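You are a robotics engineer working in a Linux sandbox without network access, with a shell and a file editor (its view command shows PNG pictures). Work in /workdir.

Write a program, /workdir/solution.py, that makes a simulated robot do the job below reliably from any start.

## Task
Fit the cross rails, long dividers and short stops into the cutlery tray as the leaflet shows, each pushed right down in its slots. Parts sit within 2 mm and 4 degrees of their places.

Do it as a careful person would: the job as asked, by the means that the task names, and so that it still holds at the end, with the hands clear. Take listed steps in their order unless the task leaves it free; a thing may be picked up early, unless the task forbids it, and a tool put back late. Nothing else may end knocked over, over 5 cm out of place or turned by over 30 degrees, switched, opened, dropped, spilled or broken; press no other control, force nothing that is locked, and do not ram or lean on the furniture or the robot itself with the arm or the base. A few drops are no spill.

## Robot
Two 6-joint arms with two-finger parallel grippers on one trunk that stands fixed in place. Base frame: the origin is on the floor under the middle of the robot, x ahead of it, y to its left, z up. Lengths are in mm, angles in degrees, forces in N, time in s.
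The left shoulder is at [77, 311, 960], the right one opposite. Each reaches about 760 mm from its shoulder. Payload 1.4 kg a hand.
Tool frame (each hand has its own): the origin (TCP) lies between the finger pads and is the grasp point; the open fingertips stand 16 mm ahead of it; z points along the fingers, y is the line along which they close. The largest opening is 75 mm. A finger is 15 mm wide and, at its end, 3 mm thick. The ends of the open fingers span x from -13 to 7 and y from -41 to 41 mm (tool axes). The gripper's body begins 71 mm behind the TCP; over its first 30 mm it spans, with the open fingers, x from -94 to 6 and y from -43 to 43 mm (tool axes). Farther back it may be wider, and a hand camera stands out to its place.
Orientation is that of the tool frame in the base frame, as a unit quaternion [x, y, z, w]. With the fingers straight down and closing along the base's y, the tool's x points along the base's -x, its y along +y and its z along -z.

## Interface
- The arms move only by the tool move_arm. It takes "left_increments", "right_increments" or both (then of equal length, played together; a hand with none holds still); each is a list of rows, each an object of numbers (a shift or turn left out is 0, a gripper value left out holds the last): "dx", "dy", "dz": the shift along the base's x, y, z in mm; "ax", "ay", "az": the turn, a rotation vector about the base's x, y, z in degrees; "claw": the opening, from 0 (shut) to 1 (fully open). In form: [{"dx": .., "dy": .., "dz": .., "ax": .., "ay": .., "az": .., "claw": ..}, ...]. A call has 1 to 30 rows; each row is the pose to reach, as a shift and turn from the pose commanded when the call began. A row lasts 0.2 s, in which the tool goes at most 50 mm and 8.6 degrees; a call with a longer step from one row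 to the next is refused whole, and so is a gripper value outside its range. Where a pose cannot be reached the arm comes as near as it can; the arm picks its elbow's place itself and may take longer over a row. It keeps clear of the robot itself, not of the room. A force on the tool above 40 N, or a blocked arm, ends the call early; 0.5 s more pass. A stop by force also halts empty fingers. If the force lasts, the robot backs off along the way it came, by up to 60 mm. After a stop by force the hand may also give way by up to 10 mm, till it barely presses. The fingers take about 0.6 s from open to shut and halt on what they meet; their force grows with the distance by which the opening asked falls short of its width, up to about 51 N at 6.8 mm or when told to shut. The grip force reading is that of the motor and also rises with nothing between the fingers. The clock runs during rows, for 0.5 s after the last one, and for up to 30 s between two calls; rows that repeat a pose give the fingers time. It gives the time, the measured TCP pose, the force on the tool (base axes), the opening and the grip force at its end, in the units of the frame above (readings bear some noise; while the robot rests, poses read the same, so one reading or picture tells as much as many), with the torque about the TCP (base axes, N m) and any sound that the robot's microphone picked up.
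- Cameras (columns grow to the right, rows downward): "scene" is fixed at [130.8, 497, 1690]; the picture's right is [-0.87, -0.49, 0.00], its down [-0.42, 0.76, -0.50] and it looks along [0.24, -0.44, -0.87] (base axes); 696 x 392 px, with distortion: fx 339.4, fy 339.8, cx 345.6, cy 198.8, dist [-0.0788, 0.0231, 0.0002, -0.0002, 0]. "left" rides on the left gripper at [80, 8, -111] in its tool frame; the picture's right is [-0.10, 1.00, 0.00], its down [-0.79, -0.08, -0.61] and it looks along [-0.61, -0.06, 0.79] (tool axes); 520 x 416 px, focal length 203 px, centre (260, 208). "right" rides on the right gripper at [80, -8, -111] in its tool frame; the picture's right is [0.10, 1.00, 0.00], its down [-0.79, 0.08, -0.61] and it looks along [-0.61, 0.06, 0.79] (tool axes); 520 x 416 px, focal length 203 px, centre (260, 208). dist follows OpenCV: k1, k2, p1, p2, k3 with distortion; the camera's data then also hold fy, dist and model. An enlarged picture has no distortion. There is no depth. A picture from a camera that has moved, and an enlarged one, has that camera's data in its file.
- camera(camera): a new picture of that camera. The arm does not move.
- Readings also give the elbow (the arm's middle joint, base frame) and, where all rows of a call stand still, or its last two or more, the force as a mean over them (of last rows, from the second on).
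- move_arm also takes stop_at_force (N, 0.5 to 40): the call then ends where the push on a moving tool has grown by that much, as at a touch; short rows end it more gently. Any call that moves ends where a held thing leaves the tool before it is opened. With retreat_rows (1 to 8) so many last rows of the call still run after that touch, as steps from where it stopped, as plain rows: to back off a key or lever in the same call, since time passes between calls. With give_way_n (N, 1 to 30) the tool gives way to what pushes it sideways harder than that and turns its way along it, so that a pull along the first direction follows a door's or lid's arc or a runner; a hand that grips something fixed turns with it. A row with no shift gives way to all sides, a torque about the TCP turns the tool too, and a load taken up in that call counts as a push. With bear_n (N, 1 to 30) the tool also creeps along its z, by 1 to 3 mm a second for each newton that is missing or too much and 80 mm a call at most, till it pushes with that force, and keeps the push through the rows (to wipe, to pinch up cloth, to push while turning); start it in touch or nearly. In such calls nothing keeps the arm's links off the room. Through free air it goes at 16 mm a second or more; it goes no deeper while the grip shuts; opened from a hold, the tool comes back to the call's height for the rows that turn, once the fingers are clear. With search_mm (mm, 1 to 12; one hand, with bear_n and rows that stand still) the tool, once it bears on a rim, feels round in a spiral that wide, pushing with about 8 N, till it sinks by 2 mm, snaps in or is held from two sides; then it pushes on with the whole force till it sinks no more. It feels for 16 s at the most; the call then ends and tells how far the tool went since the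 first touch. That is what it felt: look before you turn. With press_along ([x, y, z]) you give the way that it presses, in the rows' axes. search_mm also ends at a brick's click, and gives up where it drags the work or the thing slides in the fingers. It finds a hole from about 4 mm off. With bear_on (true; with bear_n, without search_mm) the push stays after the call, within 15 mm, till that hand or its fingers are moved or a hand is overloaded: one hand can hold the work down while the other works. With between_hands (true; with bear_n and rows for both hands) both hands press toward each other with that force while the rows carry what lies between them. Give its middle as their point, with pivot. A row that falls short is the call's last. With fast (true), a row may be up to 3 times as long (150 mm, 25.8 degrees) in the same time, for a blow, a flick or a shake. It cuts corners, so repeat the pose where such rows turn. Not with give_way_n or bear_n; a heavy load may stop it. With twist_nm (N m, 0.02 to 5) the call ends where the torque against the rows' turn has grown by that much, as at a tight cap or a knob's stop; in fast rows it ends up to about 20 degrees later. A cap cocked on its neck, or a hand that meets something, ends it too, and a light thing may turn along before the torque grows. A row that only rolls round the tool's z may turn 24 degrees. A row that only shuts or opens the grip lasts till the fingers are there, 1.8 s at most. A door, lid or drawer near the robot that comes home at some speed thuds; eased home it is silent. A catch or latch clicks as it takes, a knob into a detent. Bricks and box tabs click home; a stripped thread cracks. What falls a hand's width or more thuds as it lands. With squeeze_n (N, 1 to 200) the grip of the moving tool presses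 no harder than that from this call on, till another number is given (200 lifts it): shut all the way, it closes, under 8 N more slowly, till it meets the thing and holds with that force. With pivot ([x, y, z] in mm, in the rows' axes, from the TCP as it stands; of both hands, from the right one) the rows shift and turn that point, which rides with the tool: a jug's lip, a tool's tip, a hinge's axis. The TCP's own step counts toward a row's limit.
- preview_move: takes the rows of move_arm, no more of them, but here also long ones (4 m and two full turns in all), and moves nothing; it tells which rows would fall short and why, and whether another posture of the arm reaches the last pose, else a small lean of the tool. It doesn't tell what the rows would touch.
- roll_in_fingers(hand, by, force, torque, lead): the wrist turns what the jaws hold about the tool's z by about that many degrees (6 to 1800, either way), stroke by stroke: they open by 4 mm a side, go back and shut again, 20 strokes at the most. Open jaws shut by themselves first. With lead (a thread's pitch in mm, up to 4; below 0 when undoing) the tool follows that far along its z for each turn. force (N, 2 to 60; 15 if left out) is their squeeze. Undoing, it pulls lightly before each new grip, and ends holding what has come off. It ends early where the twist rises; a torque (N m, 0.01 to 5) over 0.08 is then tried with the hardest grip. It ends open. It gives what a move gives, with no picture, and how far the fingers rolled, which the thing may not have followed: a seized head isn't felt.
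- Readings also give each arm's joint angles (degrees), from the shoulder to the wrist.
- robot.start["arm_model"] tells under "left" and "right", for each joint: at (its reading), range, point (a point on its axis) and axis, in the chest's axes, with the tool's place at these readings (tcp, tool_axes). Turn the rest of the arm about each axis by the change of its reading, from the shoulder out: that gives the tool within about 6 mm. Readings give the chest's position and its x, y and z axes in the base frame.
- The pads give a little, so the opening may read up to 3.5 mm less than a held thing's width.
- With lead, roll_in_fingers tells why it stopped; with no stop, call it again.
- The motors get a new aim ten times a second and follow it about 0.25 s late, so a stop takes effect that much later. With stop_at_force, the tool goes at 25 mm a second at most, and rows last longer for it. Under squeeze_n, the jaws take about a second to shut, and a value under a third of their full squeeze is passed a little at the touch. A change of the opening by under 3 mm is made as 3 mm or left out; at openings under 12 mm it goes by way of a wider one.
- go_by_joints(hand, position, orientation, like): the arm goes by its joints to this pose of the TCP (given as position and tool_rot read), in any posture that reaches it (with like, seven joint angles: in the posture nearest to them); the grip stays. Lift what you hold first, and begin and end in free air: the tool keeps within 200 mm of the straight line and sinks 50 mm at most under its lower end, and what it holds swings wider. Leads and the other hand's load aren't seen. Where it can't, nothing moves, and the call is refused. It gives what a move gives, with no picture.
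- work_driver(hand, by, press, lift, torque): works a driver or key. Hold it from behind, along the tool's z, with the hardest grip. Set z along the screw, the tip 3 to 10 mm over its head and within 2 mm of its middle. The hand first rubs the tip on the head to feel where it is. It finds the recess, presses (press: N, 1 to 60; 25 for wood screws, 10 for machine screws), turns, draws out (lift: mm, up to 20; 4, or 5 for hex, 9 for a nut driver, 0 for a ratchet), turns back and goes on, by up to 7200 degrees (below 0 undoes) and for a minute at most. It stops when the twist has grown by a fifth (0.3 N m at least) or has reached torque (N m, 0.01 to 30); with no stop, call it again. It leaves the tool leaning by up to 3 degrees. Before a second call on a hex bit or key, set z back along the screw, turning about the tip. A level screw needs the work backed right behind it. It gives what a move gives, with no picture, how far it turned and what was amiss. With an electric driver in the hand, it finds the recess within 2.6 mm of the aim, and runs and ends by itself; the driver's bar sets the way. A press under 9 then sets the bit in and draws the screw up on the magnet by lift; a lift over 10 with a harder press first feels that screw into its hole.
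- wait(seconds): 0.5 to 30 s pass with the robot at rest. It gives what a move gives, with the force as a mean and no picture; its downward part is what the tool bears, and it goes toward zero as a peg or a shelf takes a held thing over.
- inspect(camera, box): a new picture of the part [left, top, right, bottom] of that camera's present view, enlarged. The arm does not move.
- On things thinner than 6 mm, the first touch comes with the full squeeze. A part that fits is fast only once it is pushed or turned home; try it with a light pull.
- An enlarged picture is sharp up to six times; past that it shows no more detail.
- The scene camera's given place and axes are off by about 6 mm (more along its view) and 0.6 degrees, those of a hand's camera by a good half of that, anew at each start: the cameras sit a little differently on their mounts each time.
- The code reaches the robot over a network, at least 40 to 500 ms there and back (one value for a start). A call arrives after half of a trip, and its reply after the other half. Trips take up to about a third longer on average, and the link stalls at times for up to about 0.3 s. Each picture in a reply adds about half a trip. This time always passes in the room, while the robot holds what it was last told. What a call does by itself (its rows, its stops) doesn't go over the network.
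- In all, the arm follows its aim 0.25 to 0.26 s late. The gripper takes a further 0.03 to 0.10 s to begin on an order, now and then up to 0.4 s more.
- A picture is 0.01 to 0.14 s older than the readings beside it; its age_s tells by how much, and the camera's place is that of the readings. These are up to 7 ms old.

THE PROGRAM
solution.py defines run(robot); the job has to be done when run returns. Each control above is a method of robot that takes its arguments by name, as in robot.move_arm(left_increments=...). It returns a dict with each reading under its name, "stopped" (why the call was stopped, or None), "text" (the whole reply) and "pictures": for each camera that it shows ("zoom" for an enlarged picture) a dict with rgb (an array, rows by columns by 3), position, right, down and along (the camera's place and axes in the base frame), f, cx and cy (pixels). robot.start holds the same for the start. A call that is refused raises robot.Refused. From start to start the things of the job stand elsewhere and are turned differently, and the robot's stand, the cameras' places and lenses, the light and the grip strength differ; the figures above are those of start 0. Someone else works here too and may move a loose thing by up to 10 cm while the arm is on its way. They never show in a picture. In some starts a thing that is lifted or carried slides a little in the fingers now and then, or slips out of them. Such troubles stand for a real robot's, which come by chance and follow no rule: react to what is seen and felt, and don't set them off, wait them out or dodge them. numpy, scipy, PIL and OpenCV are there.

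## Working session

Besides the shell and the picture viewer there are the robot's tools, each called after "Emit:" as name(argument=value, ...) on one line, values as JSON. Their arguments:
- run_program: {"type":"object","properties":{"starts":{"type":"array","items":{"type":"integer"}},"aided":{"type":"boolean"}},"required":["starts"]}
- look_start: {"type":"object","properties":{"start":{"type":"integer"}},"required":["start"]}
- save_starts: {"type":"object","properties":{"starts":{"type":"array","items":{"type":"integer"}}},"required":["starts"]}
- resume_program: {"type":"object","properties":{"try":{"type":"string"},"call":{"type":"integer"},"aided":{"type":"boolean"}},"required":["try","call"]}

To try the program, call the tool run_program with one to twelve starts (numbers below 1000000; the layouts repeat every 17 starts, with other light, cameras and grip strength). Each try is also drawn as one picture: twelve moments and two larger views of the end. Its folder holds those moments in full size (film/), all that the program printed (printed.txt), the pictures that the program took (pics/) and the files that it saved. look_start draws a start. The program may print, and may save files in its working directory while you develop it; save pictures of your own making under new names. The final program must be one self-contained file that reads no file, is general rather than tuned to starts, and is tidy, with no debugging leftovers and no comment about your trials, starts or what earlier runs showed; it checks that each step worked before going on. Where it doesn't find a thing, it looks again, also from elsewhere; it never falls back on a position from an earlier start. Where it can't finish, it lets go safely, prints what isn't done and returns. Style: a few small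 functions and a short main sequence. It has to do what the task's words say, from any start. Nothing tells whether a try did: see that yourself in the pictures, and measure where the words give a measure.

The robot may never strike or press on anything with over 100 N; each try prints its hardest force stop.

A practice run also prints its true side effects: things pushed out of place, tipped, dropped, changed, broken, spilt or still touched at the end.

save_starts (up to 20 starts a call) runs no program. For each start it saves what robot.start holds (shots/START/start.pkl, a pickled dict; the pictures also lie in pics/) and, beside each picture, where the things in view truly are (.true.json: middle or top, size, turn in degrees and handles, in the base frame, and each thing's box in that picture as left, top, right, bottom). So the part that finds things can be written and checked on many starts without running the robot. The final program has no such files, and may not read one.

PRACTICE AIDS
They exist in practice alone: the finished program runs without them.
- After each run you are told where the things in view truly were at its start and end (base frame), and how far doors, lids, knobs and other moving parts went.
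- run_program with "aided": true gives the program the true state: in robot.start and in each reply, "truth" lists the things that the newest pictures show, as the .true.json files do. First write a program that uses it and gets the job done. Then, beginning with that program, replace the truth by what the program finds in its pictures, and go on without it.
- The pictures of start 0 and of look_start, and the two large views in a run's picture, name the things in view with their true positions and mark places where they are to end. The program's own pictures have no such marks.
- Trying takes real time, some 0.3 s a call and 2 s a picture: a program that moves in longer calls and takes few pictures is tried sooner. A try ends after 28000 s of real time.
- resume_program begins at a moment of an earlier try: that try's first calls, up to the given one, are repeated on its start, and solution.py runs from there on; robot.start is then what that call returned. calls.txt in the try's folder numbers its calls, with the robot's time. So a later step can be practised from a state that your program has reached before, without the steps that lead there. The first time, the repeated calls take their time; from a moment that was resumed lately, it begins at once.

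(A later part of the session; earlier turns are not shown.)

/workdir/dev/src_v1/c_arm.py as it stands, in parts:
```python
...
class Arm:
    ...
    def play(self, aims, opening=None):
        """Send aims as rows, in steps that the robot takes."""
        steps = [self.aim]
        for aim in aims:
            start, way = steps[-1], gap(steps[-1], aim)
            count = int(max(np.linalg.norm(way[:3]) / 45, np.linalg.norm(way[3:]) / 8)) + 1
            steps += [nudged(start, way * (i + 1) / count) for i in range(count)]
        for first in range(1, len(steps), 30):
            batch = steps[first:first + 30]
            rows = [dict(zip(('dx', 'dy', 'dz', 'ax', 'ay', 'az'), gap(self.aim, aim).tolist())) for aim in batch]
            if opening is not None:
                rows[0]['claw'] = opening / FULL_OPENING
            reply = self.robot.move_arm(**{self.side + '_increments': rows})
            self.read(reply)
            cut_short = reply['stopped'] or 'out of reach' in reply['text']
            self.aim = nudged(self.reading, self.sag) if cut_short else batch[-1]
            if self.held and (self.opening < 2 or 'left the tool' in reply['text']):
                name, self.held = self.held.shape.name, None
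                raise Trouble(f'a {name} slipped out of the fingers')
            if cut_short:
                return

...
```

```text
truly, at the end (base frame, mm): cutlery tray middle [445.0, 34.0, 768.0], turned -90.0 degrees; cross rail middle [435.0, 34.0, 757.0], turned 90.0 degrees; cross rail middle [355.0, 34.0, 757.0], turned 90.0 degrees; long divider middle [444.0, 86.0, 771.0], turned -90.0 degrees; long divider middle [445.0, 34.0, 771.0], turned -90.0 degrees; long divider middle [445.0, -17.0, 771.0], turned -90.0 degrees; short stop middle [495.0, -43.0, 771.0], turned -90.0 degrees; short stop middle [539.0, 112.0, 771.0], turned -90.0 degrees; short stop middle [494.0, 61.0, 772.0], turned -89.0 degrees; short stop middle [540.0, 9.0, 772.0], turned -90.0 degrees; brown mailer right inner wall middle [395.0, 334.0, 741.0], turned to 0.0 degrees (shut 90.0, open 0.0)
truly, parts that move: brown mailer right inner wall turns from 90 (shut) to 0 (open) degrees: 0 at the start, 0 to 0 on the way, 0 at the end; brown mailer right wall top turns from 90 (shut) to 0 (open) degrees: 0 at the start, 0 to 0 on the way, 0 at the end; brown mailer right front ear turns from 90 (shut) to 0 (open) degrees: -0 at the start, -0 to -0 on the way, -0 at the end; brown mailer right outer wall turns from 90 (shut) to 0 (open) degrees: -0 at the start, -0 to -0 on the way, -0 at the end; brown mailer right back ear turns from 90 (shut) to 0 (open) degrees: 0 at the start, 0 to 0 on the way, 0 at the end; brown mailer front wall turns from 90 (shut) to 0 (open) degrees: 0 at the start, 0 to 0 on the way, 0 at the end; brown mailer right lid wing turns from 90 (shut) to 0 (open) degrees: 0 at the start, 0 to 0 on the way, 0 at the end; brown mailer back wall turns from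 90 (shut) to 0 (open) degrees: -0 at the start, -0 to -0 on the way, -0 at the end
All nine parts are seated.

start 259: the program ran to its end; ended at 876 s after 501 calls; force stops 0; side effects: none; picture: runs/039_start259/film.png
truly, at the start (base frame, mm): cutlery tray middle [545.0, 35.0, 768.0], turned -90.0 degrees; cross rail middle [545.0, -120.0, 756.0], turned 0.0 degrees; cross rail middle [545.0, -160.0, 756.0], turned 0.0 degrees; long divider middle [545.0, -200.0, 770.0], turned -90.0 degrees; long divider middle [545.0, -240.0, 770.0], turned -90.0 degrees; long divider middle [514.0, -312.0, 765.0], turned -92.0 degrees; short stop middle [463.0, 207.0, 770.0], turned -90.0 degrees; short stop middle [518.0, 207.0, 770.0], turned -90.0 degrees; short stop middle [573.0, 207.0, 770.0], turned -90.0 degrees; short stop middle [628.0, 207.0, 770.0], turned -90.0 degrees; brown mailer front wall middle [408.0, 520.0, 741.0], turned to 0.0 degrees (shut 90.0, open 0.0); brown mailer right front ear middle [409.0, 410.0, 741.0], turned to -0.0 degrees (shut 90.0, open 0.0); brown mailer left front ear middle [409.0, 630.0, 741.0], turned to -0.0 degrees (shut 90.0, open 0.0); brown mailer middle [495.0, 520.0, 741.0], turned -90.0 degrees; brown mailer right outer wall middle [495.0, 401.0, 741.0], turned to -0.0 degrees (shut 90.0, open 0.0); brown mailer right wall top middle [495.0, 367.0, 741.0], turned to 0.0 degrees (shut 90.0, open 0.0)
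truly, at the end (base frame, mm): cutlery tray middle [540.0, 39.0, 768.0], turned -89.0 degrees; cross rail middle [530.0, 39.0, 757.0], turned 91.0 degrees; cross rail middle [450.0, 37.0, 757.0], turned 91.0 degrees; long divider middle [539.0, 91.0, 771.0], turned -89.0 degrees; long divider middle [539.0, 39.0, 771.0], turned -89.0 degrees; long divider middle [541.0, -12.0, 771.0], turned -89.0 degrees; short stop middle [592.0, -37.0, 771.0], turned -89.0 degrees; short stop middle [635.0, 16.0, 772.0], turned -88.0 degrees; short stop middle [589.0, 66.0, 771.0], turned -89.0 degrees; short stop middle [633.0, 118.0, 771.0], turned -89.0 degrees; brown mailer right outer wall middle [495.0, 401.0, 741.0], turned to -0.0 degrees (shut 90.0, open 0.0); brown mailer right wall top middle [495.0, 367.0, 741.0], turned to 0.0 degrees (shut 90.0, open 0.0); brown mailer right inner wall middle [495.0, 334.0, 741.0], turned to 0.0 degrees (shut 90.0, open 0.0); brown mailer right back ear middle [581.0, 410.0, 741.0], turned to 0.0 degrees (shut 90.0, open 0.0)
truly, parts that move: brown mailer front wall turns from 90 (shut) to 0 (open) degrees: 0 at the start, 0 to 0 on the way, 0 at the end; brown mailer right front ear turns from 90 (shut) to 0 (open) degrees: -0 at the start, -0 to -0 on the way, -0 at the end; brown mailer left front ear turns from 90 (shut) to 0 (open) degrees: -0 at the start, -0 to -0 on the way, -0 at the end; brown mailer right outer wall turns from 90 (shut) to 0 (open) degrees: -0 at the start, -0 to -0 on the way, -0 at the end; brown mailer right wall top turns from 90 (shut) to 0 (open) degrees: 0 at the start, 0 to 0 on the way, 0 at the end; brown mailer right inner wall turns from 90 (shut) to 0 (open) degrees: 0 at the start, 0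 to 0 on the way, 0 at the end; brown mailer right back ear turns from 90 (shut) to 0 (open) degrees: 0 at the start, 0 to 0 on the way, 0 at the end; brown mailer right lid wing turns from 90 (shut) to 0 (open) degrees: 0 at the start, 0 to 0 on the way, 0 at the end
All nine parts are seated.

start 260: the program ran to its end; ended at 654 s after 439 calls; force stops 0; side effects: none; picture: runs/039_start260/film.png
truly, at the start (base frame, mm): cutlery tray middle [445.0, 35.0, 768.0], turned -90.0 degrees; cross rail middle [445.0, -120.0, 756.0], turned 0.0 degrees; cross rail middle [445.0, -160.0, 756.0], turned 0.0 degrees; long divider middle [445.0, -200.0, 770.0], turned -90.0 degrees; long divider middle [445.0, -240.0, 770.0], turned -90.0 degrees; long divider middle [434.0, -308.0, 765.0], turned -87.0 degrees; short stop middle [363.0, 207.0, 770.0], turned -90.0 degrees; short stop middle [418.0, 207.0, 770.0], turned -90.0 degrees; short stop middle [473.0, 207.0, 770.0], turned -90.0 degrees; short stop middle [528.0, 207.0, 770.0], turned -90.0 degrees; brown mailer right inner wall middle [395.0, 334.0, 741.0], turned to 0.0 degrees (shut 90.0, open 0.0); brown mailer right wall top middle [395.0, 367.0, 741.0], turned to 0.0 degrees (shut 90.0, open 0.0); brown mailer right front ear middle [309.0, 410.0, 741.0], turned to -0.0 degrees (shut 90.0, open 0.0); brown mailer right outer wall middle [395.0, 401.0, 741.0], turned to -0.0 degrees (shut 90.0, open 0.0); brown mailer right back ear middle [481.0, 410.0, 741.0], turned to 0.0 degrees (shut 90.0, open 0.0)
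truly, at the end (base frame, mm): cutlery tray middle [445.0, 35.0, 768.0], turned -90.0 degrees; cross rail middle [355.0, 35.0, 757.0], turned 90.0 degrees; cross rail middle [435.0, 35.0, 757.0], turned 90.0 degrees; long divider middle [445.0, 87.0, 771.0], turned -90.0 degrees; long divider middle [446.0, 35.0, 771.0], turned -90.0 degrees; long divider middle [445.0, -16.0, 771.0], turned -90.0 degrees; short stop middle [495.0, -43.0, 771.0], turned -91.0 degrees; short stop middle [540.0, 10.0, 772.0], turned -90.0 degrees; short stop middle [495.0, 61.0, 772.0], turned -89.0 degrees; short stop middle [540.0, 112.0, 771.0], turned -90.0 degrees; brown mailer right front ear middle [309.0, 410.0, 741.0], turned to -0.0 degrees (shut 90.0, open 0.0); brown mailer front wall middle [308.0, 520.0, 741.0], turned to 0.0 degrees (shut 90.0, open 0.0); brown mailer right outer wall middle [395.0, 401.0, 741.0], turned to -0.0 degrees (shut 90.0, open 0.0); brown mailer right wall top middle [395.0, 367.0, 741.0], turned to 0.0 degrees (shut 90.0, open 0.0); brown mailer right inner wall middle [395.0, 334.0, 741.0], turned to 0.0 degrees (shut 90.0, open 0.0); brown mailer middle [395.0, 520.0, 741.0], turned -90.0 degrees
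truly, parts that move: brown mailer right inner wall turns from 90 (shut) to 0 (open) degrees: 0 at the start, 0 to 0 on the way, 0 at the end; brown mailer right wall top turns from 90 (shut) to 0 (open) degrees: 0 at the start, 0 to 0 on the way, 0 at the end; brown mailer right front ear turns from 90 (shut) to 0 (open) degrees: -0 at the start, -0 to -0 on the way, -0 at the end; brown mailer right outer wall turns from 90 (shut) to 0 (open) degrees: -0 at the start, -0 to -0 on the way, -0 at the end; brown mailer right back ear turns from 90 (shut) to 0 (open) degrees: 0 at the start, 0 to 0 on the way, 0 at the end; brown mailer front wall turns from 90 (shut) to 0 (open) degrees: 0 at the start, 0 to 0 on the way, 0 at the end; brown mailer right lid wing turns from 90 (shut) to 0 (open) degrees: 0 at the start, 0 to 0 on the way, 0 at the end
All nine parts are seated.

start 261: the program ran to its end; ended at 761 s after 438 calls; force stops 0; side effects: none; picture: runs/039_start261/film.png
truly, at the start (base frame, mm): cutlery tray middle [393.0, -185.0, 768.0], turned -91.0 degrees; cross rail middle [345.0, -320.0, 756.0], turned 0.0 degrees; cross rail middle [345.0, -360.0, 756.0], turned 0.0 degrees; long divider middle [345.0, -400.0, 770.0], turned -90.0 degrees; long divider middle [345.0, -440.0, 770.0], turned -90.0 degrees; long divider middle [352.0, -507.0, 765.0], turned -90.0 degrees; short stop middle [263.0, 7.0, 770.0], turned -90.0 degrees; short stop middle [318.0, 7.0, 770.0], turned -90.0 degrees; short stop middle [373.0, 7.0, 770.0], turned -90.0 degrees; short stop middle [428.0, 7.0, 770.0], turned -90.0 degrees; brown mailer right inner wall middle [295.0, 134.0, 741.0], turned to 0.0 degrees (shut 90.0, open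 0.0); brown mailer right wall top middle [295.0, 167.0, 741.0], turned to 0.0 degrees (shut 90.0, open 0.0); brown mailer right outer wall middle [295.0, 201.0, 741.0], turned to -0.0 degrees (shut 90.0, open 0.0); brown mailer right front ear middle [209.0, 210.0, 741.0], turned to -0.0 degrees (shut 90.0, open 0.0); brown mailer right back ear middle [381.0, 210.0, 741.0], turned to 0.0 degrees (shut 90.0, open 0.0); brown mailer right lid wing middle [468.0, 220.0, 741.0], turned to 0.0 degrees (shut 90.0, open 0.0)
truly, at the end (base frame, mm): cutlery tray middle [393.0, -185.0, 768.0], turned -91.0 degrees; cross rail middle [382.0, -185.0, 757.0], turned 89.0 degrees; cross rail middle [303.0, -184.0, 757.0], turned 89.0 degrees; long divider middle [393.0, -133.0, 771.0], turned -91.0 degrees; long divider middle [392.0, -185.0, 771.0], turned -91.0 degrees; long divider middle [392.0, -236.0, 771.0], turned -91.0 degrees; short stop middle [487.0, -211.0, 772.0], turned -91.0 degrees; short stop middle [442.0, -262.0, 772.0], turned -91.0 degrees; short stop middle [442.0, -159.0, 771.0], turned -91.0 degrees; short stop middle [489.0, -109.0, 772.0], turned -91.0 degrees; brown mailer left outer wall middle [295.0, 439.0, 741.0], turned to -0.0 degrees (shut 90.0, open 0.0); brown mailer left wall top middle [295.0, 473.0, 741.0], turned to 0.0 degrees (shut 90.0, open 0.0); brown mailer left front ear middle [209.0, 430.0, 741.0], turned to -0.0 degrees (shut 90.0, open 0.0); brown mailer left inner wall middle [295.0, 506.0, 741.0], turned to 0.0 degrees (shut 90.0, open 0.0); brown mailer middle [295.0, 320.0, 741.0], turned -90.0 degrees; brown mailer front wall middle [208.0, 320.0, 741.0], turned to 0.0 degrees (shut 90.0, open 0.0)
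truly, parts that move: brown mailer right inner wall turns from 90 (shut) to 0 (open) degrees: 0 at the start, 0 to 0 on the way, 0 at the end; brown mailer right wall top turns from 90 (shut) to 0 (open) degrees: 0 at the start, 0 to 0 on the way, 0 at the end; brown mailer right outer wall turns from 90 (shut) to 0 (open) degrees: -0 at the start, -0 to -0 on the way, -0 at the end; brown mailer right front ear turns from 90 (shut) to 0 (open) degrees: -0 at the start, -0 to -0 on the way, -0 at the end; brown mailer right back ear turns from 90 (shut) to 0 (open) degrees: 0 at the start, 0 to 0 on the way, 0 at the end; brown mailer right lid wing turns from 90 (shut) to 0 (open) degrees: 0 at the start, 0 to 0 on the way, 0 at the end; brown mailer back wall turns from 90 (shut) to 0 (open) degrees: -0 at the start, -0 to -0 on the way, -0 at the end; brown mailer left outer wall turns from 90 (shut) to 0 (open) degrees: -0 at the start, -0 to -0 on the way, -0 at the end
All nine parts are seated.

start 262: the program ran to its end; ended at 994 s after 628 calls; force stops 0; side effects: none; picture: runs/039_start262/film.png
truly, at the start (base frame, mm): cutlery tray middle [545.0, 35.0, 768.0], turned -90.0 degrees; cross rail middle [545.0, -120.0, 756.0], turned 0.0 degrees; cross rail middle [545.0, -160.0, 756.0], turned 0.0 degrees; long divider middle [545.0, -200.0, 770.0], turned -90.0 degrees; long divider middle [545.0, -240.0, 770.0], turned -90.0 degrees; long divider middle [545.0, -280.0, 770.0], turned -90.0 degrees; short stop middle [463.0, 207.0, 770.0], turned -90.0 degrees; short stop middle [518.0, 207.0, 770.0], turned -90.0 degrees; short stop middle [573.0, 207.0, 770.0], turned -90.0 degrees; short stop middle [628.0,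 207.0, 770.0], turned -90.0 degrees; brown mailer right front ear middle [409.0, 410.0, 741.0], turned to -0.0 degrees (shut 90.0, open 0.0); brown mailer front wall middle [408.0, 520.0, 741.0], turned to 0.0 degrees (shut 90.0, open 0.0); brown mailer left front ear middle [409.0, 630.0, 741.0], turned to -0.0 degrees (shut 90.0, open 0.0); brown mailer middle [495.0, 520.0, 741.0], turned -90.0 degrees; brown mailer right outer wall middle [495.0, 401.0, 741.0], turned to -0.0 degrees (shut 90.0, open 0.0); brown mailer right wall top middle [495.0, 367.0, 741.0], turned to 0.0 degrees (shut 90.0, open 0.0)
truly, at the end (base frame, mm): cutlery tray middle [541.0, 42.0, 768.0], turned -84.0 degrees; cross rail middle [452.0, 33.0, 757.0], turned 96.0 degrees; cross rail middle [532.0, 41.0, 757.0], turned 96.0 degrees; long divider middle [536.0, 94.0, 771.0], turned -84.0 degrees; long divider middle [542.0, 42.0, 771.0], turned -84.0 degrees; long divider middle [546.0, -9.0, 771.0], turned -84.0 degrees; short stop middle [599.0, -29.0, 771.0], turned -84.0 degrees; short stop middle [627.0, 128.0, 772.0], turned -84.0 degrees; short stop middle [588.0, 73.0, 772.0], turned -83.0 degrees; short stop middle [638.0, 27.0, 772.0], turned -85.0 degrees; brown mailer right front ear middle [409.0, 410.0, 741.0], turned to -0.0 degrees (shut 90.0, open 0.0); brown mailer front wall middle [408.0, 520.0, 741.0], turned to 0.0 degrees (shut 90.0, open 0.0); brown mailer right outer wall middle [495.0, 401.0, 741.0], turned to -0.0 degrees (shut 90.0, open 0.0); brown mailer right wall top middle [495.0, 367.0, 741.0], turned to 0.0 degrees (shut 90.0, open 0.0); brown mailer middle [495.0, 520.0, 741.0], turned -90.0 degrees; brown mailer left front ear middle [409.0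, 630.0, 741.0], turned to -0.0 degrees (shut 90.0, open 0.0)
truly, parts that move: brown mailer right front ear turns from 90 (shut) to 0 (open) degrees: -0 at the start, -0 to -0 on the way, -0 at the end; brown mailer front wall turns from 90 (shut) to 0 (open) degrees: 0 at the start, 0 to 0 on the way, 0 at the end; brown mailer left front ear turns from 90 (shut) to 0 (open) degrees: -0 at the start, -0 to -0 on the way, -0 at the end; brown mailer right outer wall turns from 90 (shut) to 0 (open) degrees: -0 at the start, -0 to -0 on the way, -0 at the end; brown mailer right wall top turns from 90 (shut) to 0 (open) degrees: 0 at the start, 0 to 0 on the way, 0 at the end; brown mailer right inner wall turns from 90 (shut) to 0 (open) degrees: 0 at the start, 0 to 0 on the way, 0 at the end; brown mailer right back ear turns from 90 (shut) to 0 (open) degrees: 0 at the start, 0 to 0 on the way, 0 at the end; brown mailer right lid wing turns from 90 (shut) to 0 (open) degrees: 0 at the start, 0 to 0 on the way, 0 at the end
Trying again: a cross rail is not seen right down in its slots.
Trying again: neither camera sees the tray.
All nine parts are seated.

start 263: the program ran to its end; ended at 738 s after 432 calls; force stops 0; side effects: none; picture: runs/039_start263/film.png
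truly, at the start (base frame, mm): cutlery tray middle [445.0, 35.0, 768.0], turned -90.0 degrees; cross rail middle [445.0, -120.0, 756.0], turned 0.0 degrees; cross rail middle [445.0, -160.0, 756.0], turned 0.0 degrees; long divider middle [445.0, -200.0, 770.0], turned -90.0 degrees; long divider middle [445.0, -240.0, 770.0], turned -90.0 degrees; long divider middle [445.0, -280.0, 770.0], turned -90.0 degrees; short stop middle [363.0, 207.0, 770.0], turned -90.0 degrees; short stop middle [418.0, 207.0, 770.0], turned -90.0 degrees; short stop middle [473.0, 207.0, 770.0], turned -90.0 degrees; short stop middle [528.0, 207.0, 770.0], turned -90.0 degrees; brown mailer front wall middle [308.0, 520.0, 741.0], turned to 0.0 degrees (shut 90.0, open 0.0); brown mailer right front ear middle [309.0, 410.0, 741.0], turned to -0.0 degrees (shut 90.0, open 0.0); brown mailer middle [395.0, 520.0, 741.0], turned -90.0 degrees; brown mailer right outer wall middle [395.0, 401.0, 741.0], turned to -0.0 degrees (shut 90.0, open 0.0); brown mailer left front ear middle [309.0, 630.0, 741.0], turned to -0.0 degrees (shut 90.0, open 0.0); brown mailer right wall top middle [395.0, 367.0, 741.0], turned to 0.0 degrees (shut 90.0, open 0.0)
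truly, at the end (base frame, mm): cutlery tray middle [445.0, 35.0, 768.0], turned -90.0 degrees; cross rail middle [435.0, 35.0, 757.0], turned 90.0 degrees; cross rail middle [355.0, 35.0, 757.0], turned 90.0 degrees; long divider middle [445.0, 87.0, 771.0], turned -90.0 degrees; long divider middle [446.0, 35.0, 771.0], turned -90.0 degrees; long divider middle [445.0, -16.0, 771.0], turned -90.0 degrees; short stop middle [495.0, -43.0, 772.0], turned -90.0 degrees; short stop middle [540.0, 10.0, 772.0], turned -90.0 degrees; short stop middle [540.0, 112.0, 771.0], turned -90.0 degrees; short stop middle [495.0, 61.0, 772.0], turned -90.0 degrees; brown mailer right front ear middle [309.0, 410.0, 741.0], turned to -0.0 degrees (shut 90.0, open 0.0); brown mailer right outer wall middle [395.0, 401.0, 741.0], turned to -0.0 degrees (shut 90.0, open 0.0); brown mailer front wall middle [308.0, 520.0, 741.0], turned to 0.0 degrees (shut 90.0, open 0.0); brown mailer right inner wall middle [395.0, 334.0, 741.0], turned to 0.0 degrees (shut 90.0, open 0.0); brown mailer middle [395.0, 520.0, 741.0], turned -90.0 degrees; brown mailer right back ear middle [481.0, 410.0, 741.0], turned to 0.0 degrees (shut 90.0, open 0.0)
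truly, parts that move: brown mailer front wall turns from 90 (shut) to 0 (open) degrees: 0 at the start, 0 to 0 on the way, 0 at the end; brown mailer right front ear turns from 90 (shut) to 0 (open) degrees: -0 at the start, -0 to -0 on the way, -0 at the end; brown mailer right outer wall turns from 90 (shut) to 0 (open) degrees: -0 at the start, -0 to -0 on the way, -0 at the end; brown mailer left front ear turns from 90 (shut) to 0 (open) degrees: -0 at the start, -0 to -0 on the way, -0 at the end; brown mailer right wall top turns from 90 (shut) to 0 (open) degrees: 0 at the start, 0 to 0 on the way, 0 at the end; brown mailer right inner wall turns from 90 (shut) to 0 (open) degrees: 0 at the start, 0 to 0 on the way, 0 at the end; brown mailer right back ear turns from 90 (shut) to 0 (open) degrees: 0 at the start, 0 to 0 on the way, 0 at the end; brown mailer right lid wing turns from 90 (shut) to 0 (open) degrees: 0 at the start, 0 to 0 on the way, 0 at the end
All nine parts are seated.

start 264: the program ran to its end; ended at 2618 s after 1152 calls; force stops 0; side effects: none; picture: runs/039_start264/film.png
truly, at the start (base frame, mm): cutlery tray middle [345.0, -165.0, 768.0], turned -90.0 degrees; cross rail middle [345.0, -320.0, 756.0], turned 0.0 degrees; cross rail middle [329.0, -360.0, 756.0], turned 0.0 degrees; long divider middle [345.0, -400.0, 770.0], turned -90.0 degrees; long divider middle [345.0, -440.0, 770.0], turned -90.0 degrees; long divider middle [386.0, -504.0, 765.0], turned -91.0 degrees; short stop middle [263.0, 7.0, 770.0], turned -90.0 degrees; short stop middle [318.0, 7.0, 770.0], turned -90.0 degrees; short stop middle [373.0, 7.0, 770.0], turned -90.0 degrees; short stop middle [428.0, 7.0, 770.0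], turned -90.0 degrees; brown mailer right inner wall middle [295.0, 134.0, 741.0], turned to 0.0 degrees (shut 90.0, open 0.0); brown mailer right wall top middle [295.0, 167.0, 741.0], turned to 0.0 degrees (shut 90.0, open 0.0); brown mailer right outer wall middle [295.0, 201.0, 741.0], turned to -0.0 degrees (shut 90.0, open 0.0); brown mailer right front ear middle [209.0, 210.0, 741.0], turned to -0.0 degrees (shut 90.0, open 0.0); brown mailer right back ear middle [381.0, 210.0, 741.0], turned to 0.0 degrees (shut 90.0, open 0.0); brown mailer right lid wing middle [468.0, 220.0, 741.0], turned to 0.0 degrees (shut 90.0, open 0.0)
truly, at the end (base frame, mm): cutlery tray middle [413.0, -148.0, 768.0], turned -90.0 degrees; cross rail middle [361.0, -320.0, 756.0], turned 0.0 degrees; cross rail middle [329.0, -360.0, 756.0], turned 0.0 degrees; long divider middle [345.0, -400.0, 770.0], turned -90.0 degrees; long divider middle [345.0, -440.0, 770.0], turned -90.0 degrees; long divider middle [386.0, -504.0, 765.0], turned -91.0 degrees; short stop middle [263.0, 7.0, 770.0], turned -90.0 degrees; short stop middle [318.0, 7.0, 770.0], turned -90.0 degrees; short stop middle [373.0, 7.0, 770.0], turned -90.0 degrees; short stop middle [428.0, 7.0, 770.0], turned -90.0 degrees; brown mailer left outer wall middle [295.0, 439.0, 741.0], turned to -0.0 degrees (shut 90.0, open 0.0); brown mailer left inner wall middle [295.0, 506.0, 741.0], turned to 0.0 degrees (shut 90.0, open 0.0); brown mailer left back ear middle [381.0, 430.0, 741.0], turned to 0.0 degrees (shut 90.0, open 0.0); brown mailer middle [295.0, 320.0, 741.0], turned -90.0 degrees; brown mailer back wall middle [382.0, 320.0, 741.0], turned to -0.0 degrees (shut 90.0, open 0.0); brown mailer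 left lid wing middle [468.0, 419.0, 741.0], turned to 0.0 degrees (shut 90.0, open 0.0)
truly, parts that move: brown mailer right inner wall turns from 90 (shut) to 0 (open) degrees: 0 at the start, 0 to 0 on the way, 0 at the end; brown mailer right wall top turns from 90 (shut) to 0 (open) degrees: 0 at the start, 0 to 0 on the way, 0 at the end; brown mailer right outer wall turns from 90 (shut) to 0 (open) degrees: -0 at the start, -0 to -0 on the way, -0 at the end; brown mailer right front ear turns from 90 (shut) to 0 (open) degrees: -0 at the start, -0 to -0 on the way, -0 at the end; brown mailer right back ear turns from 90 (shut) to 0 (open) degrees: 0 at the start, 0 to 0 on the way, 0 at the end; brown mailer right lid wing turns from 90 (shut) to 0 (open) degrees: 0 at the start, 0 to 0 on the way, 0 at the end; brown mailer back wall turns from 90 (shut) to 0 (open) degrees: -0 at the start, -0 to -0 on the way, -0 at the end; brown mailer left outer wall turns from 90 (shut) to 0 (open) degrees: -0 at the start, -0 to -0 on the way, -0 at the end
Trying again: a cross rail does not go into its slots.
Trying again: a cross rail does not go into its slots.
Trying again: a cross rail does not go into its slots.
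Trying again: a cross rail does not go into its slots.
Trying again: a cross rail does not go into its slots.
Trying again: a cross rail does not go into its slots.
Trying again: a cross rail does not go into its slots.
Trying again: a cross rail does not go into its slots.
Trying again: a cross rail does not go into its slots.
Trying again: a cross rail does not go into its slots.
Stopped: too many tries at a cross rail.
Not fitted: 2 cross rail, 3 long divider, 4 short stop

start 268: the program ran to its end; ended at 667 s after 455 calls; force stops 0; side effects: none; picture: runs/039_start268/film.png
truly, at the start (base frame, mm): cutlery tray middle [396.0, 163.0, 768.0], turned -45.0 degrees; cross rail middle [506.0, 53.0, 756.0], turned 45.0 degrees; cross rail middle [534.0, 25.0, 756.0], turned 45.0 degrees; long divider middle [562.0, -3.0, 770.0], turned -45.0 degrees; long divider middle [590.0, -32.0, 770.0], turned -45.0 degrees; long divider middle [619.0, -60.0, 770.0], turned -45.0 degrees; short stop middle [216.0, 226.0, 770.0], turned -45.0 degrees; short stop middle [255.0, 265.0, 770.0], turned -45.0 degrees; short stop middle [294.0, 304.0, 770.0], turned -45.0 degrees; short stop middle [333.0, 343.0, 770.0], turned -45.0 degrees; brown mailer right inner wall middle [149.0, 339.0, 741.0], turned to 0.0 degrees (shut 90.0, open 0.0); brown mailer right wall top middle [126.0, 362.0, 741.0], turned to 0.0 degrees (shut 90.0, open 0.0); brown mailer right back ear middle [156.0, 453.0, 741.0], turned to 0.0 degrees (shut 90.0, open 0.0); brown mailer right lid wing middle [210.0, 522.0, 741.0], turned to 0.0 degrees (shut 90.0, open 0.0); brown mailer right outer wall middle [102.0, 386.0, 741.0], turned to -0.0 degrees (shut 90.0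, open 0.0); cutlery tray leaflet middle [619.0, 380.0, 873.0], turned -30.0 degrees
truly, at the end (base frame, mm): cutlery tray middle [396.0, 163.0, 768.0], turned -45.0 degrees; cross rail middle [389.0, 156.0, 757.0], turned 135.0 degrees; cross rail middle [332.0, 99.0, 757.0], turned 135.0 degrees; long divider middle [396.0, 163.0, 771.0], turned -45.0 degrees; long divider middle [432.0, 126.0, 771.0], turned -45.0 degrees; long divider middle [359.0, 200.0, 771.0], turned -45.0 degrees; short stop middle [412.0, 217.0, 772.0], turned -46.0 degrees; short stop middle [485.0, 144.0, 771.0], turned -45.0 degrees; short stop middle [480.0, 212.0, 771.0], turned -45.0 degrees; short stop middle [408.0, 285.0, 771.0], turned -45.0 degrees; brown mailer right lid wing middle [210.0, 522.0, 741.0], turned to 0.0 degrees (shut 90.0, open 0.0); brown mailer right back ear middle [156.0, 453.0, 741.0], turned to 0.0 degrees (shut 90.0, open 0.0); brown mailer right inner wall middle [149.0, 339.0, 741.0], turned to 0.0 degrees (shut 90.0, open 0.0); brown mailer right wall top middle [126.0, 362.0, 741.0], turned to 0.0 degrees (shut 90.0, open 0.0); brown mailer right outer wall middle [102.0, 386.0, 741.0], turned to -0.0 degrees (shut 90.0, open 0.0); brown mailer lid middle [139.0, 592.0, 741.0], turned to -0.0 degrees (shut 90.0, open 0.0)
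truly, parts that move: brown mailer right inner wall turns from 90 (shut) to 0 (open) degrees: 0 at the start, 0 to 0 on the way, 0 at the end; brown mailer right wall top turns from 90 (shut) to 0 (open) degrees: 0 at the start, 0 to 0 on the way, 0 at the end; brown mailer right back ear turns from 90 (shut) to 0 (open) degrees: 0 at the start, 0 to 0 on the way, 0 at the end; brown mailer right lid wing turns from 90 (shut) to 0 (open) degrees: 0 at the start, 0 to 0 on the way, 0 at the end; brown mailer right outer wall turns from 90 (shut) to 0 (open) degrees: -0 at the start, -0 to -0 on the way, -0 at the end; brown mailer lid turns from 90 (shut) to 0 (open) degrees: -0 at the start, -0 to -0 on the way, -0 at the end; brown mailer right front ear turns from 90 (shut) to 0 (open) degrees: -0 at the start, -0 to -0 on the way, -0 at the end; brown mailer back wall turns from 90 (shut) to 0 (open) degrees: -0 at the start, -0 to -0 on the way, -0 at the end
All nine parts are seated.

start 271: the program ran to its end; ended at 775 s after 427 calls; force stops 0; side effects: none; picture: runs/039_start271/film.png
truly, at the start (base frame, mm): cutlery tray middle [445.0, 35.0, 768.0], turned -90.0 degrees; cross rail middle [496.0, -96.0, 751.0], turned -1.0 degrees; cross rail middle [445.0, -160.0, 756.0], turned 0.0 degrees; long divider middle [445.0, -200.0, 770.0], turned -90.0 degrees; long divider middle [445.0, -240.0, 770.0], turned -90.0 degrees; long divider middle [445.0, -280.0, 770.0], turned -90.0 degrees; short stop middle [363.0, 207.0, 770.0], turned -90.0 degrees; short stop middle [418.0, 207.0, 770.0], turned -90.0 degrees; short stop middle [473.0, 207.0, 770.0], turned -90.0 degrees; short stop middle [528.0, 207.0, 770.0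], turned -90.0 degrees; brown mailer right inner wall middle [395.0, 334.0, 741.0], turned to 0.0 degrees (shut 90.0, open 0.0); brown mailer right wall top middle [395.0, 367.0, 741.0], turned to 0.0 degrees (shut 90.0, open 0.0); brown mailer right front ear middle [309.0, 410.0, 741.0], turned to -0.0 degrees (shut 90.0, open 0.0); brown mailer right outer wall middle [395.0, 401.0, 741.0], turned to -0.0 degrees (shut 90.0, open 0.0); brown mailer right back ear middle [481.0, 410.0, 741.0], turned to 0.0 degrees (shut 90.0, open 0.0)
truly, at the end (base frame, mm): cutlery tray middle [445.0, 35.0, 768.0], turned -90.0 degrees; cross rail middle [355.0, 35.0, 757.0], turned 90.0 degrees; cross rail middle [435.0, 35.0, 757.0], turned 90.0 degrees; long divider middle [444.0, 87.0, 771.0], turned -90.0 degrees; long divider middle [444.0, 35.0, 771.0], turned -90.0 degrees; long divider middle [445.0, -17.0, 771.0], turned -90.0 degrees; short stop middle [495.0, -43.0, 771.0], turned -91.0 degrees; short stop middle [539.0, 10.0, 772.0], turned -90.0 degrees; short stop middle [494.0, 61.0, 771.0], turned -90.0 degrees; short stop middle [540.0, 113.0, 772.0], turned -90.0 degrees; brown mailer right front ear middle [309.0, 410.0, 741.0], turned to -0.0 degrees (shut 90.0, open 0.0); brown mailer front wall middle [308.0, 520.0, 741.0], turned to 0.0 degrees (shut 90.0, open 0.0); brown mailer right outer wall middle [395.0, 401.0, 741.0], turned to -0.0 degrees (shut 90.0, open 0.0); brown mailer right wall top middle [395.0, 367.0, 741.0], turned to 0.0 degrees (shut 90.0, open 0.0); brown mailer middle [395.0, 520.0, 741.0], turned -90.0 degrees; brown mailer right inner wall middle [395.0, 334.0, 741.0], turned to 0.0 degrees (shut 90.0, open 0.0)
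truly, parts that move: brown mailer right inner wall turns from 90 (shut) to 0 (open) degrees: 0 at the start, 0 to 0 on the way, 0 at the end; brown mailer right wall top turns from 90 (shut) to 0 (open) degrees: 0 at the start, 0 to 0 on the way, 0 at the end; brown mailer right front ear turns from 90 (shut) to 0 (open) degrees: -0 at the start, -0 to -0 on the way, -0 at the end; brown mailer right outer wall turns from 90 (shut) to 0 (open) degrees: -0 at the start, -0 to -0 on the way, -0 at the end; brown mailer right back ear turns from 90 (shut) to 0 (open) degrees: 0 at the start, 0 to 0 on the way, 0 at the end; brown mailer front wall turns from 90 (shut) to 0 (open) degrees: 0 at the start, 0 to 0 on the way, 0 at the end; brown mailer right lid wing turns from 90 (shut) to 0 (open) degrees: 0 at the start, 0 to 0 on the way, 0 at the end
All nine parts are seated.
```

View /workdir/runs/039_start264/film.png

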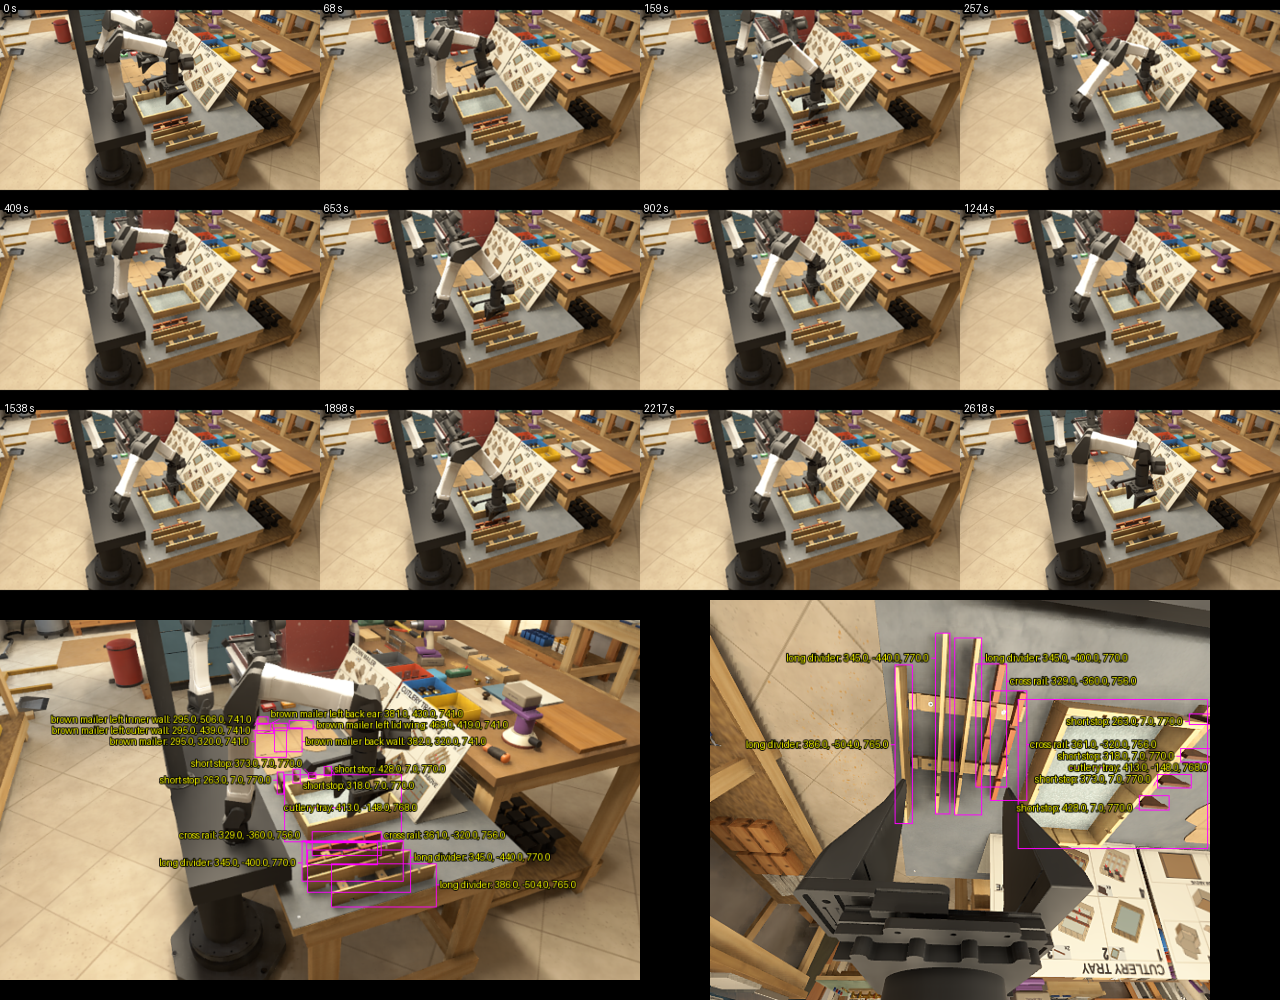

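```bash
cd /workdir/dev; cat replay.py; cat /tmp/pl.py; sed -n 1,90p ../runs/039_start264/calls.txt | tr '\n' ';' | sed 's/ s / /g; s/move_arm/m/g'; ls ../runs/039_start264/pics/*.png | head -50 | xargs -n1 basename | tr '\n' ' '
```

```text
"""Replays find_parts on the recorded survey views."""
import sys,pickle,json,glob,re,os
sys.path.insert(0,'/workdir/dev')
import numpy as np,cv2,build
os.chdir('/tmp')
V=build.module(['dbg.py'])
REC=[]
V.debug=V._debug=lambda tag,*a,**k: REC.append((tag,k)) if tag=='kept' else None
class R: pass
def truth(start):
    things={}
    for f in glob.glob('/workdir/shots/%d/pics/*.true.json'%(start%17)):
        for t in V.truth_things(json.load(open(f))): things[tuple(np.round(t.pose[:3,3]))]=t
    return list(things.values())
for run in sys.argv[1:]:
    d='/workdir/runs/'+run; start=int(run.split('start')[1])
    D=pickle.load(open(d+'/dump.pkl','rb'))
    lines=open(d+'/log.txt').read().split('=====')[0].split('\n')
    calls=[int(l.split()[0]) for l in open(d+'/calls.txt') if l.split()[-1] in('camera','inspect')]
    P=sorted(glob.glob(d+'/pics/*.png'),key=lambda f:(int(os.path.basename(f).split('_')[0]),f))[-len(calls):]
    r=R(); r.start=pickle.load(open('/workdir/shots/0/start.pkl','rb'))
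    cell=V.Cell(r); views=[]; groups=[]
    for l in lines:
        m=re.match(r'\[(\d+)\] d(\d+)_eye.jpg share=([\d.]+)',l)
        if m and float(m[3])>0.68:
            e=D[int(m[2])]; f=P[calls.index(e['call'])]
            p=json.load(open(f[:-4]+'.json')); p['rgb']=cv2.imread(f)[:,:,::-1]
            v=V.View(p,e['eye']); v.free=np.unpackbits(e['free'])[:v.free.size].reshape(v.free.shape); views.append(v)
            cell.tray=V.Thing(V.TRAY,e['things'][0][1])
        if ' found ' in l and len(views) not in groups: groups.append(len(views))
    T=truth(start); tray=[t for t in T if t.shape is V.TRAY][0].pose
    out=[]; hid=[]
    for n in groups:
        for shape in filter(cell.lacks,V.SEATS):
            REC.clear(); V.find_parts(cell,views[:n],shape)
            hid+=['%s:%.2f/%.2f'%(shape.name[6],k['share'],k['hidden']) for _,k in REC if k['share']>0.6 and k['hidden']>0.25]
    for p in cell.loose:
        mine=tray@V.inv(cell.tray.pose)@p.pose
        same=[t for t in T if t.shape is p.shape]
        e=V.twist(V.inv(min(same,key=lambda t:np.linalg.norm(t.pose[:3,3]-mine[:3,3])).pose)@mine) if same else np.full(6,99)
        if np.abs(e[:3]).max()>7 or (p.shape is V.DIVIDER and abs(e[5])>5): out.append((p.shape.name,np.round(e).tolist()))
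    print(run,groups,len(cell.loose),'of',len(T)-1,out,hid,flush=True)
import sys,glob,json,os
run=sys.argv[1]; a,b=float(sys.argv[2]),float(sys.argv[3])
calls=[l.split() for l in open(run+'/calls.txt')]
calls=[c for c in calls if c[-1] in('camera','inspect')]
P=sorted(glob.glob(run+'/pics/*.png'),key=lambda f:(int(os.path.basename(f).split('_')[0]),f))[-len(calls):]
out=[(c[0],c[1],f) for c,f in zip(calls,P) if a<=float(c[1])<=b]
if len(sys.argv)>4:
    import cv2,numpy as np
    kind=sys.argv[4]; step=int(sys.argv[5]); out=[o for o in out if kind=='all' or kind in o[2]][::step][:20]
    ims=[]
    for c,t,f in out:
        im=cv2.resize(cv2.imread(f),(300,240)); im=(255*(im/255.)**0.75).astype(np.uint8)
        cv2.putText(im,'%s %ss %s'%(c,t,os.path.basename(f)[4:-4]),(3,14),0,0.5,(0,255,255),1); ims.append(im)
    while len(ims)%5: ims.append(ims[0]*0)
    cv2.imwrite('/tmp/m.png',np.vstack([np.hstack(ims[i:i+5]) for i in range(0,len(ims),5)]))
else:
    for c,t,f in out: print(c,t,os.path.basename(f),json.load(open(f[:-4]+'.json'))['position'])
1 2.0 m;2 6.1 m;3 6.7 camera;4 14.7 m;5 15.3 camera;6 19.5 m;7 20.0 camera;8 24.2 m;9 24.7 camera;10 28.9 m;11 29.5 camera;12 36.2 m;13 39.5 m;14 40.0 camera;15 47.8 m;16 48.4 camera;17 55.9 m;18 59.9 m;19 60.5 camera;20 68.0 m;21 70.1 m;22 70.7 camera;23 77.0 m;24 77.7 camera;25 85.6 m;26 88.0 m;27 88.6 camera;28 95.9 m;29 96.4 camera;30 122.2 m;31 122.8 camera;32 138.4 m;33 139.0 camera;34 142.2 m;35 142.8 camera;36 159.0 m;37 159.5 camera;38 162.2 m;39 164.3 m;40 164.9 camera;41 167.3 m;42 168.8 m;43 171.0 m;44 172.9 m;45 174.9 m;46 181.2 m;47 184.8 m;48 185.4 inspect;49 186.2 camera;50 187.9 camera;51 192.3 m;52 193.8 m;53 194.3 inspect;54 195.3 camera;55 197.2 m;56 198.7 m;57 200.1 m;58 201.6 m;59 202.1 inspect;60 203.1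 camera;61 205.0 m;62 206.9 m;63 207.5 inspect;64 208.3 camera;65 215.8 m;66 216.4 inspect;67 217.2 camera;68 224.7 m;69 225.9 m;70 226.4 inspect;71 227.3 camera;72 234.8 m;73 235.4 inspect;74 236.3 camera;75 243.7 m;76 244.3 inspect;77 245.2 camera;78 252.5 m;79 253.0 inspect;80 254.0 camera;81 257.1 m;82 257.7 inspect;83 258.6 camera;84 260.4 camera;85 262.8 m;86 264.2 m;87 264.7 inspect;88 265.6 camera;89 267.6 m;90 269.0 m;000_left.png 000_right.png 000_scene.png 004_left.png 007_left.png 009_left.png 012_left.png 015_left.png 019_right.png 022_right.png 026_right.png 030_right.png 033_right.png 037_right.png 040_left.png 043_left.png 046_right.png 048_left.png 051_right.png 054_right.png 064_zoom.png 065_left.png 066_right.png 070_zoom.png 071_right.png 076_zoom.png 077_right.png 081_zoom.png 082_right.png 085_zoom.png 086_right.png 089_zoom.png 090_right.png 093_zoom.png 094_right.png 097_zoom.png 098_right.png 1001_right.png 1007_zoom.png 1008_right.png 100_zoom.png 1012_zoom.png 1013_right.png 1016_zoom.png 1017_right.png 1019_zoom.png 101_right.png 1020_right.png 1022_zoom.png 1023_right.png 
```

```bash
cd /workdir/dev; python3 /tmp/pl.py ../runs/039_start264 0 205 ; python3 /tmp/pl.py ../runs/039_start264 0 196 all 1
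```

```text
3 6.7 004_left.png [207.4, 299.7, 1145.1]
5 15.3 007_left.png [381.8, 26.7, 973.6]
7 20.0 009_left.png [250.0, 48.9, 1029.6]
9 24.7 012_left.png [400.0, 68.5, 1029.8]
11 29.5 015_left.png [271.8, 7.2, 984.8]
14 40.0 019_right.png [208.2, -302.6, 1146.1]
16 48.4 022_right.png [236.7, -38.1, 979.9]
19 60.5 026_right.png [409.5, -332.0, 985.7]
22 70.7 030_right.png [231.4, -149.5, 1026.1]
24 77.7 033_right.png [286.5, -333.0, 986.6]
27 88.6 037_right.png [227.3, -196.0, 1046.4]
29 96.4 040_left.png [371.7, 203.8, 1042.0]
31 122.8 043_left.png [319.3, 270.8, 1039.9]
33 139.0 046_right.png [244.3, -338.5, 1105.2]
35 142.8 048_left.png [398.4, 177.4, 1043.1]
37 159.5 051_right.png [244.3, -325.6, 954.7]
40 164.9 054_right.png [243.8, -326.7, 914.6]
48 185.4 064_zoom.png [249.8, 115.8, 994.4]
49 186.2 065_left.png [249.8, 115.8, 994.4]
50 187.9 066_right.png [447.3, -274.9, 956.5]
53 194.3 070_zoom.png [249.6, 115.9, 994.2]
54 195.3 071_right.png [518.4, -250.1, 937.9]
59 202.1 076_zoom.png [249.4, 115.9, 994.2]
60 203.1 077_right.png [518.9, -252.6, 939.2]
```

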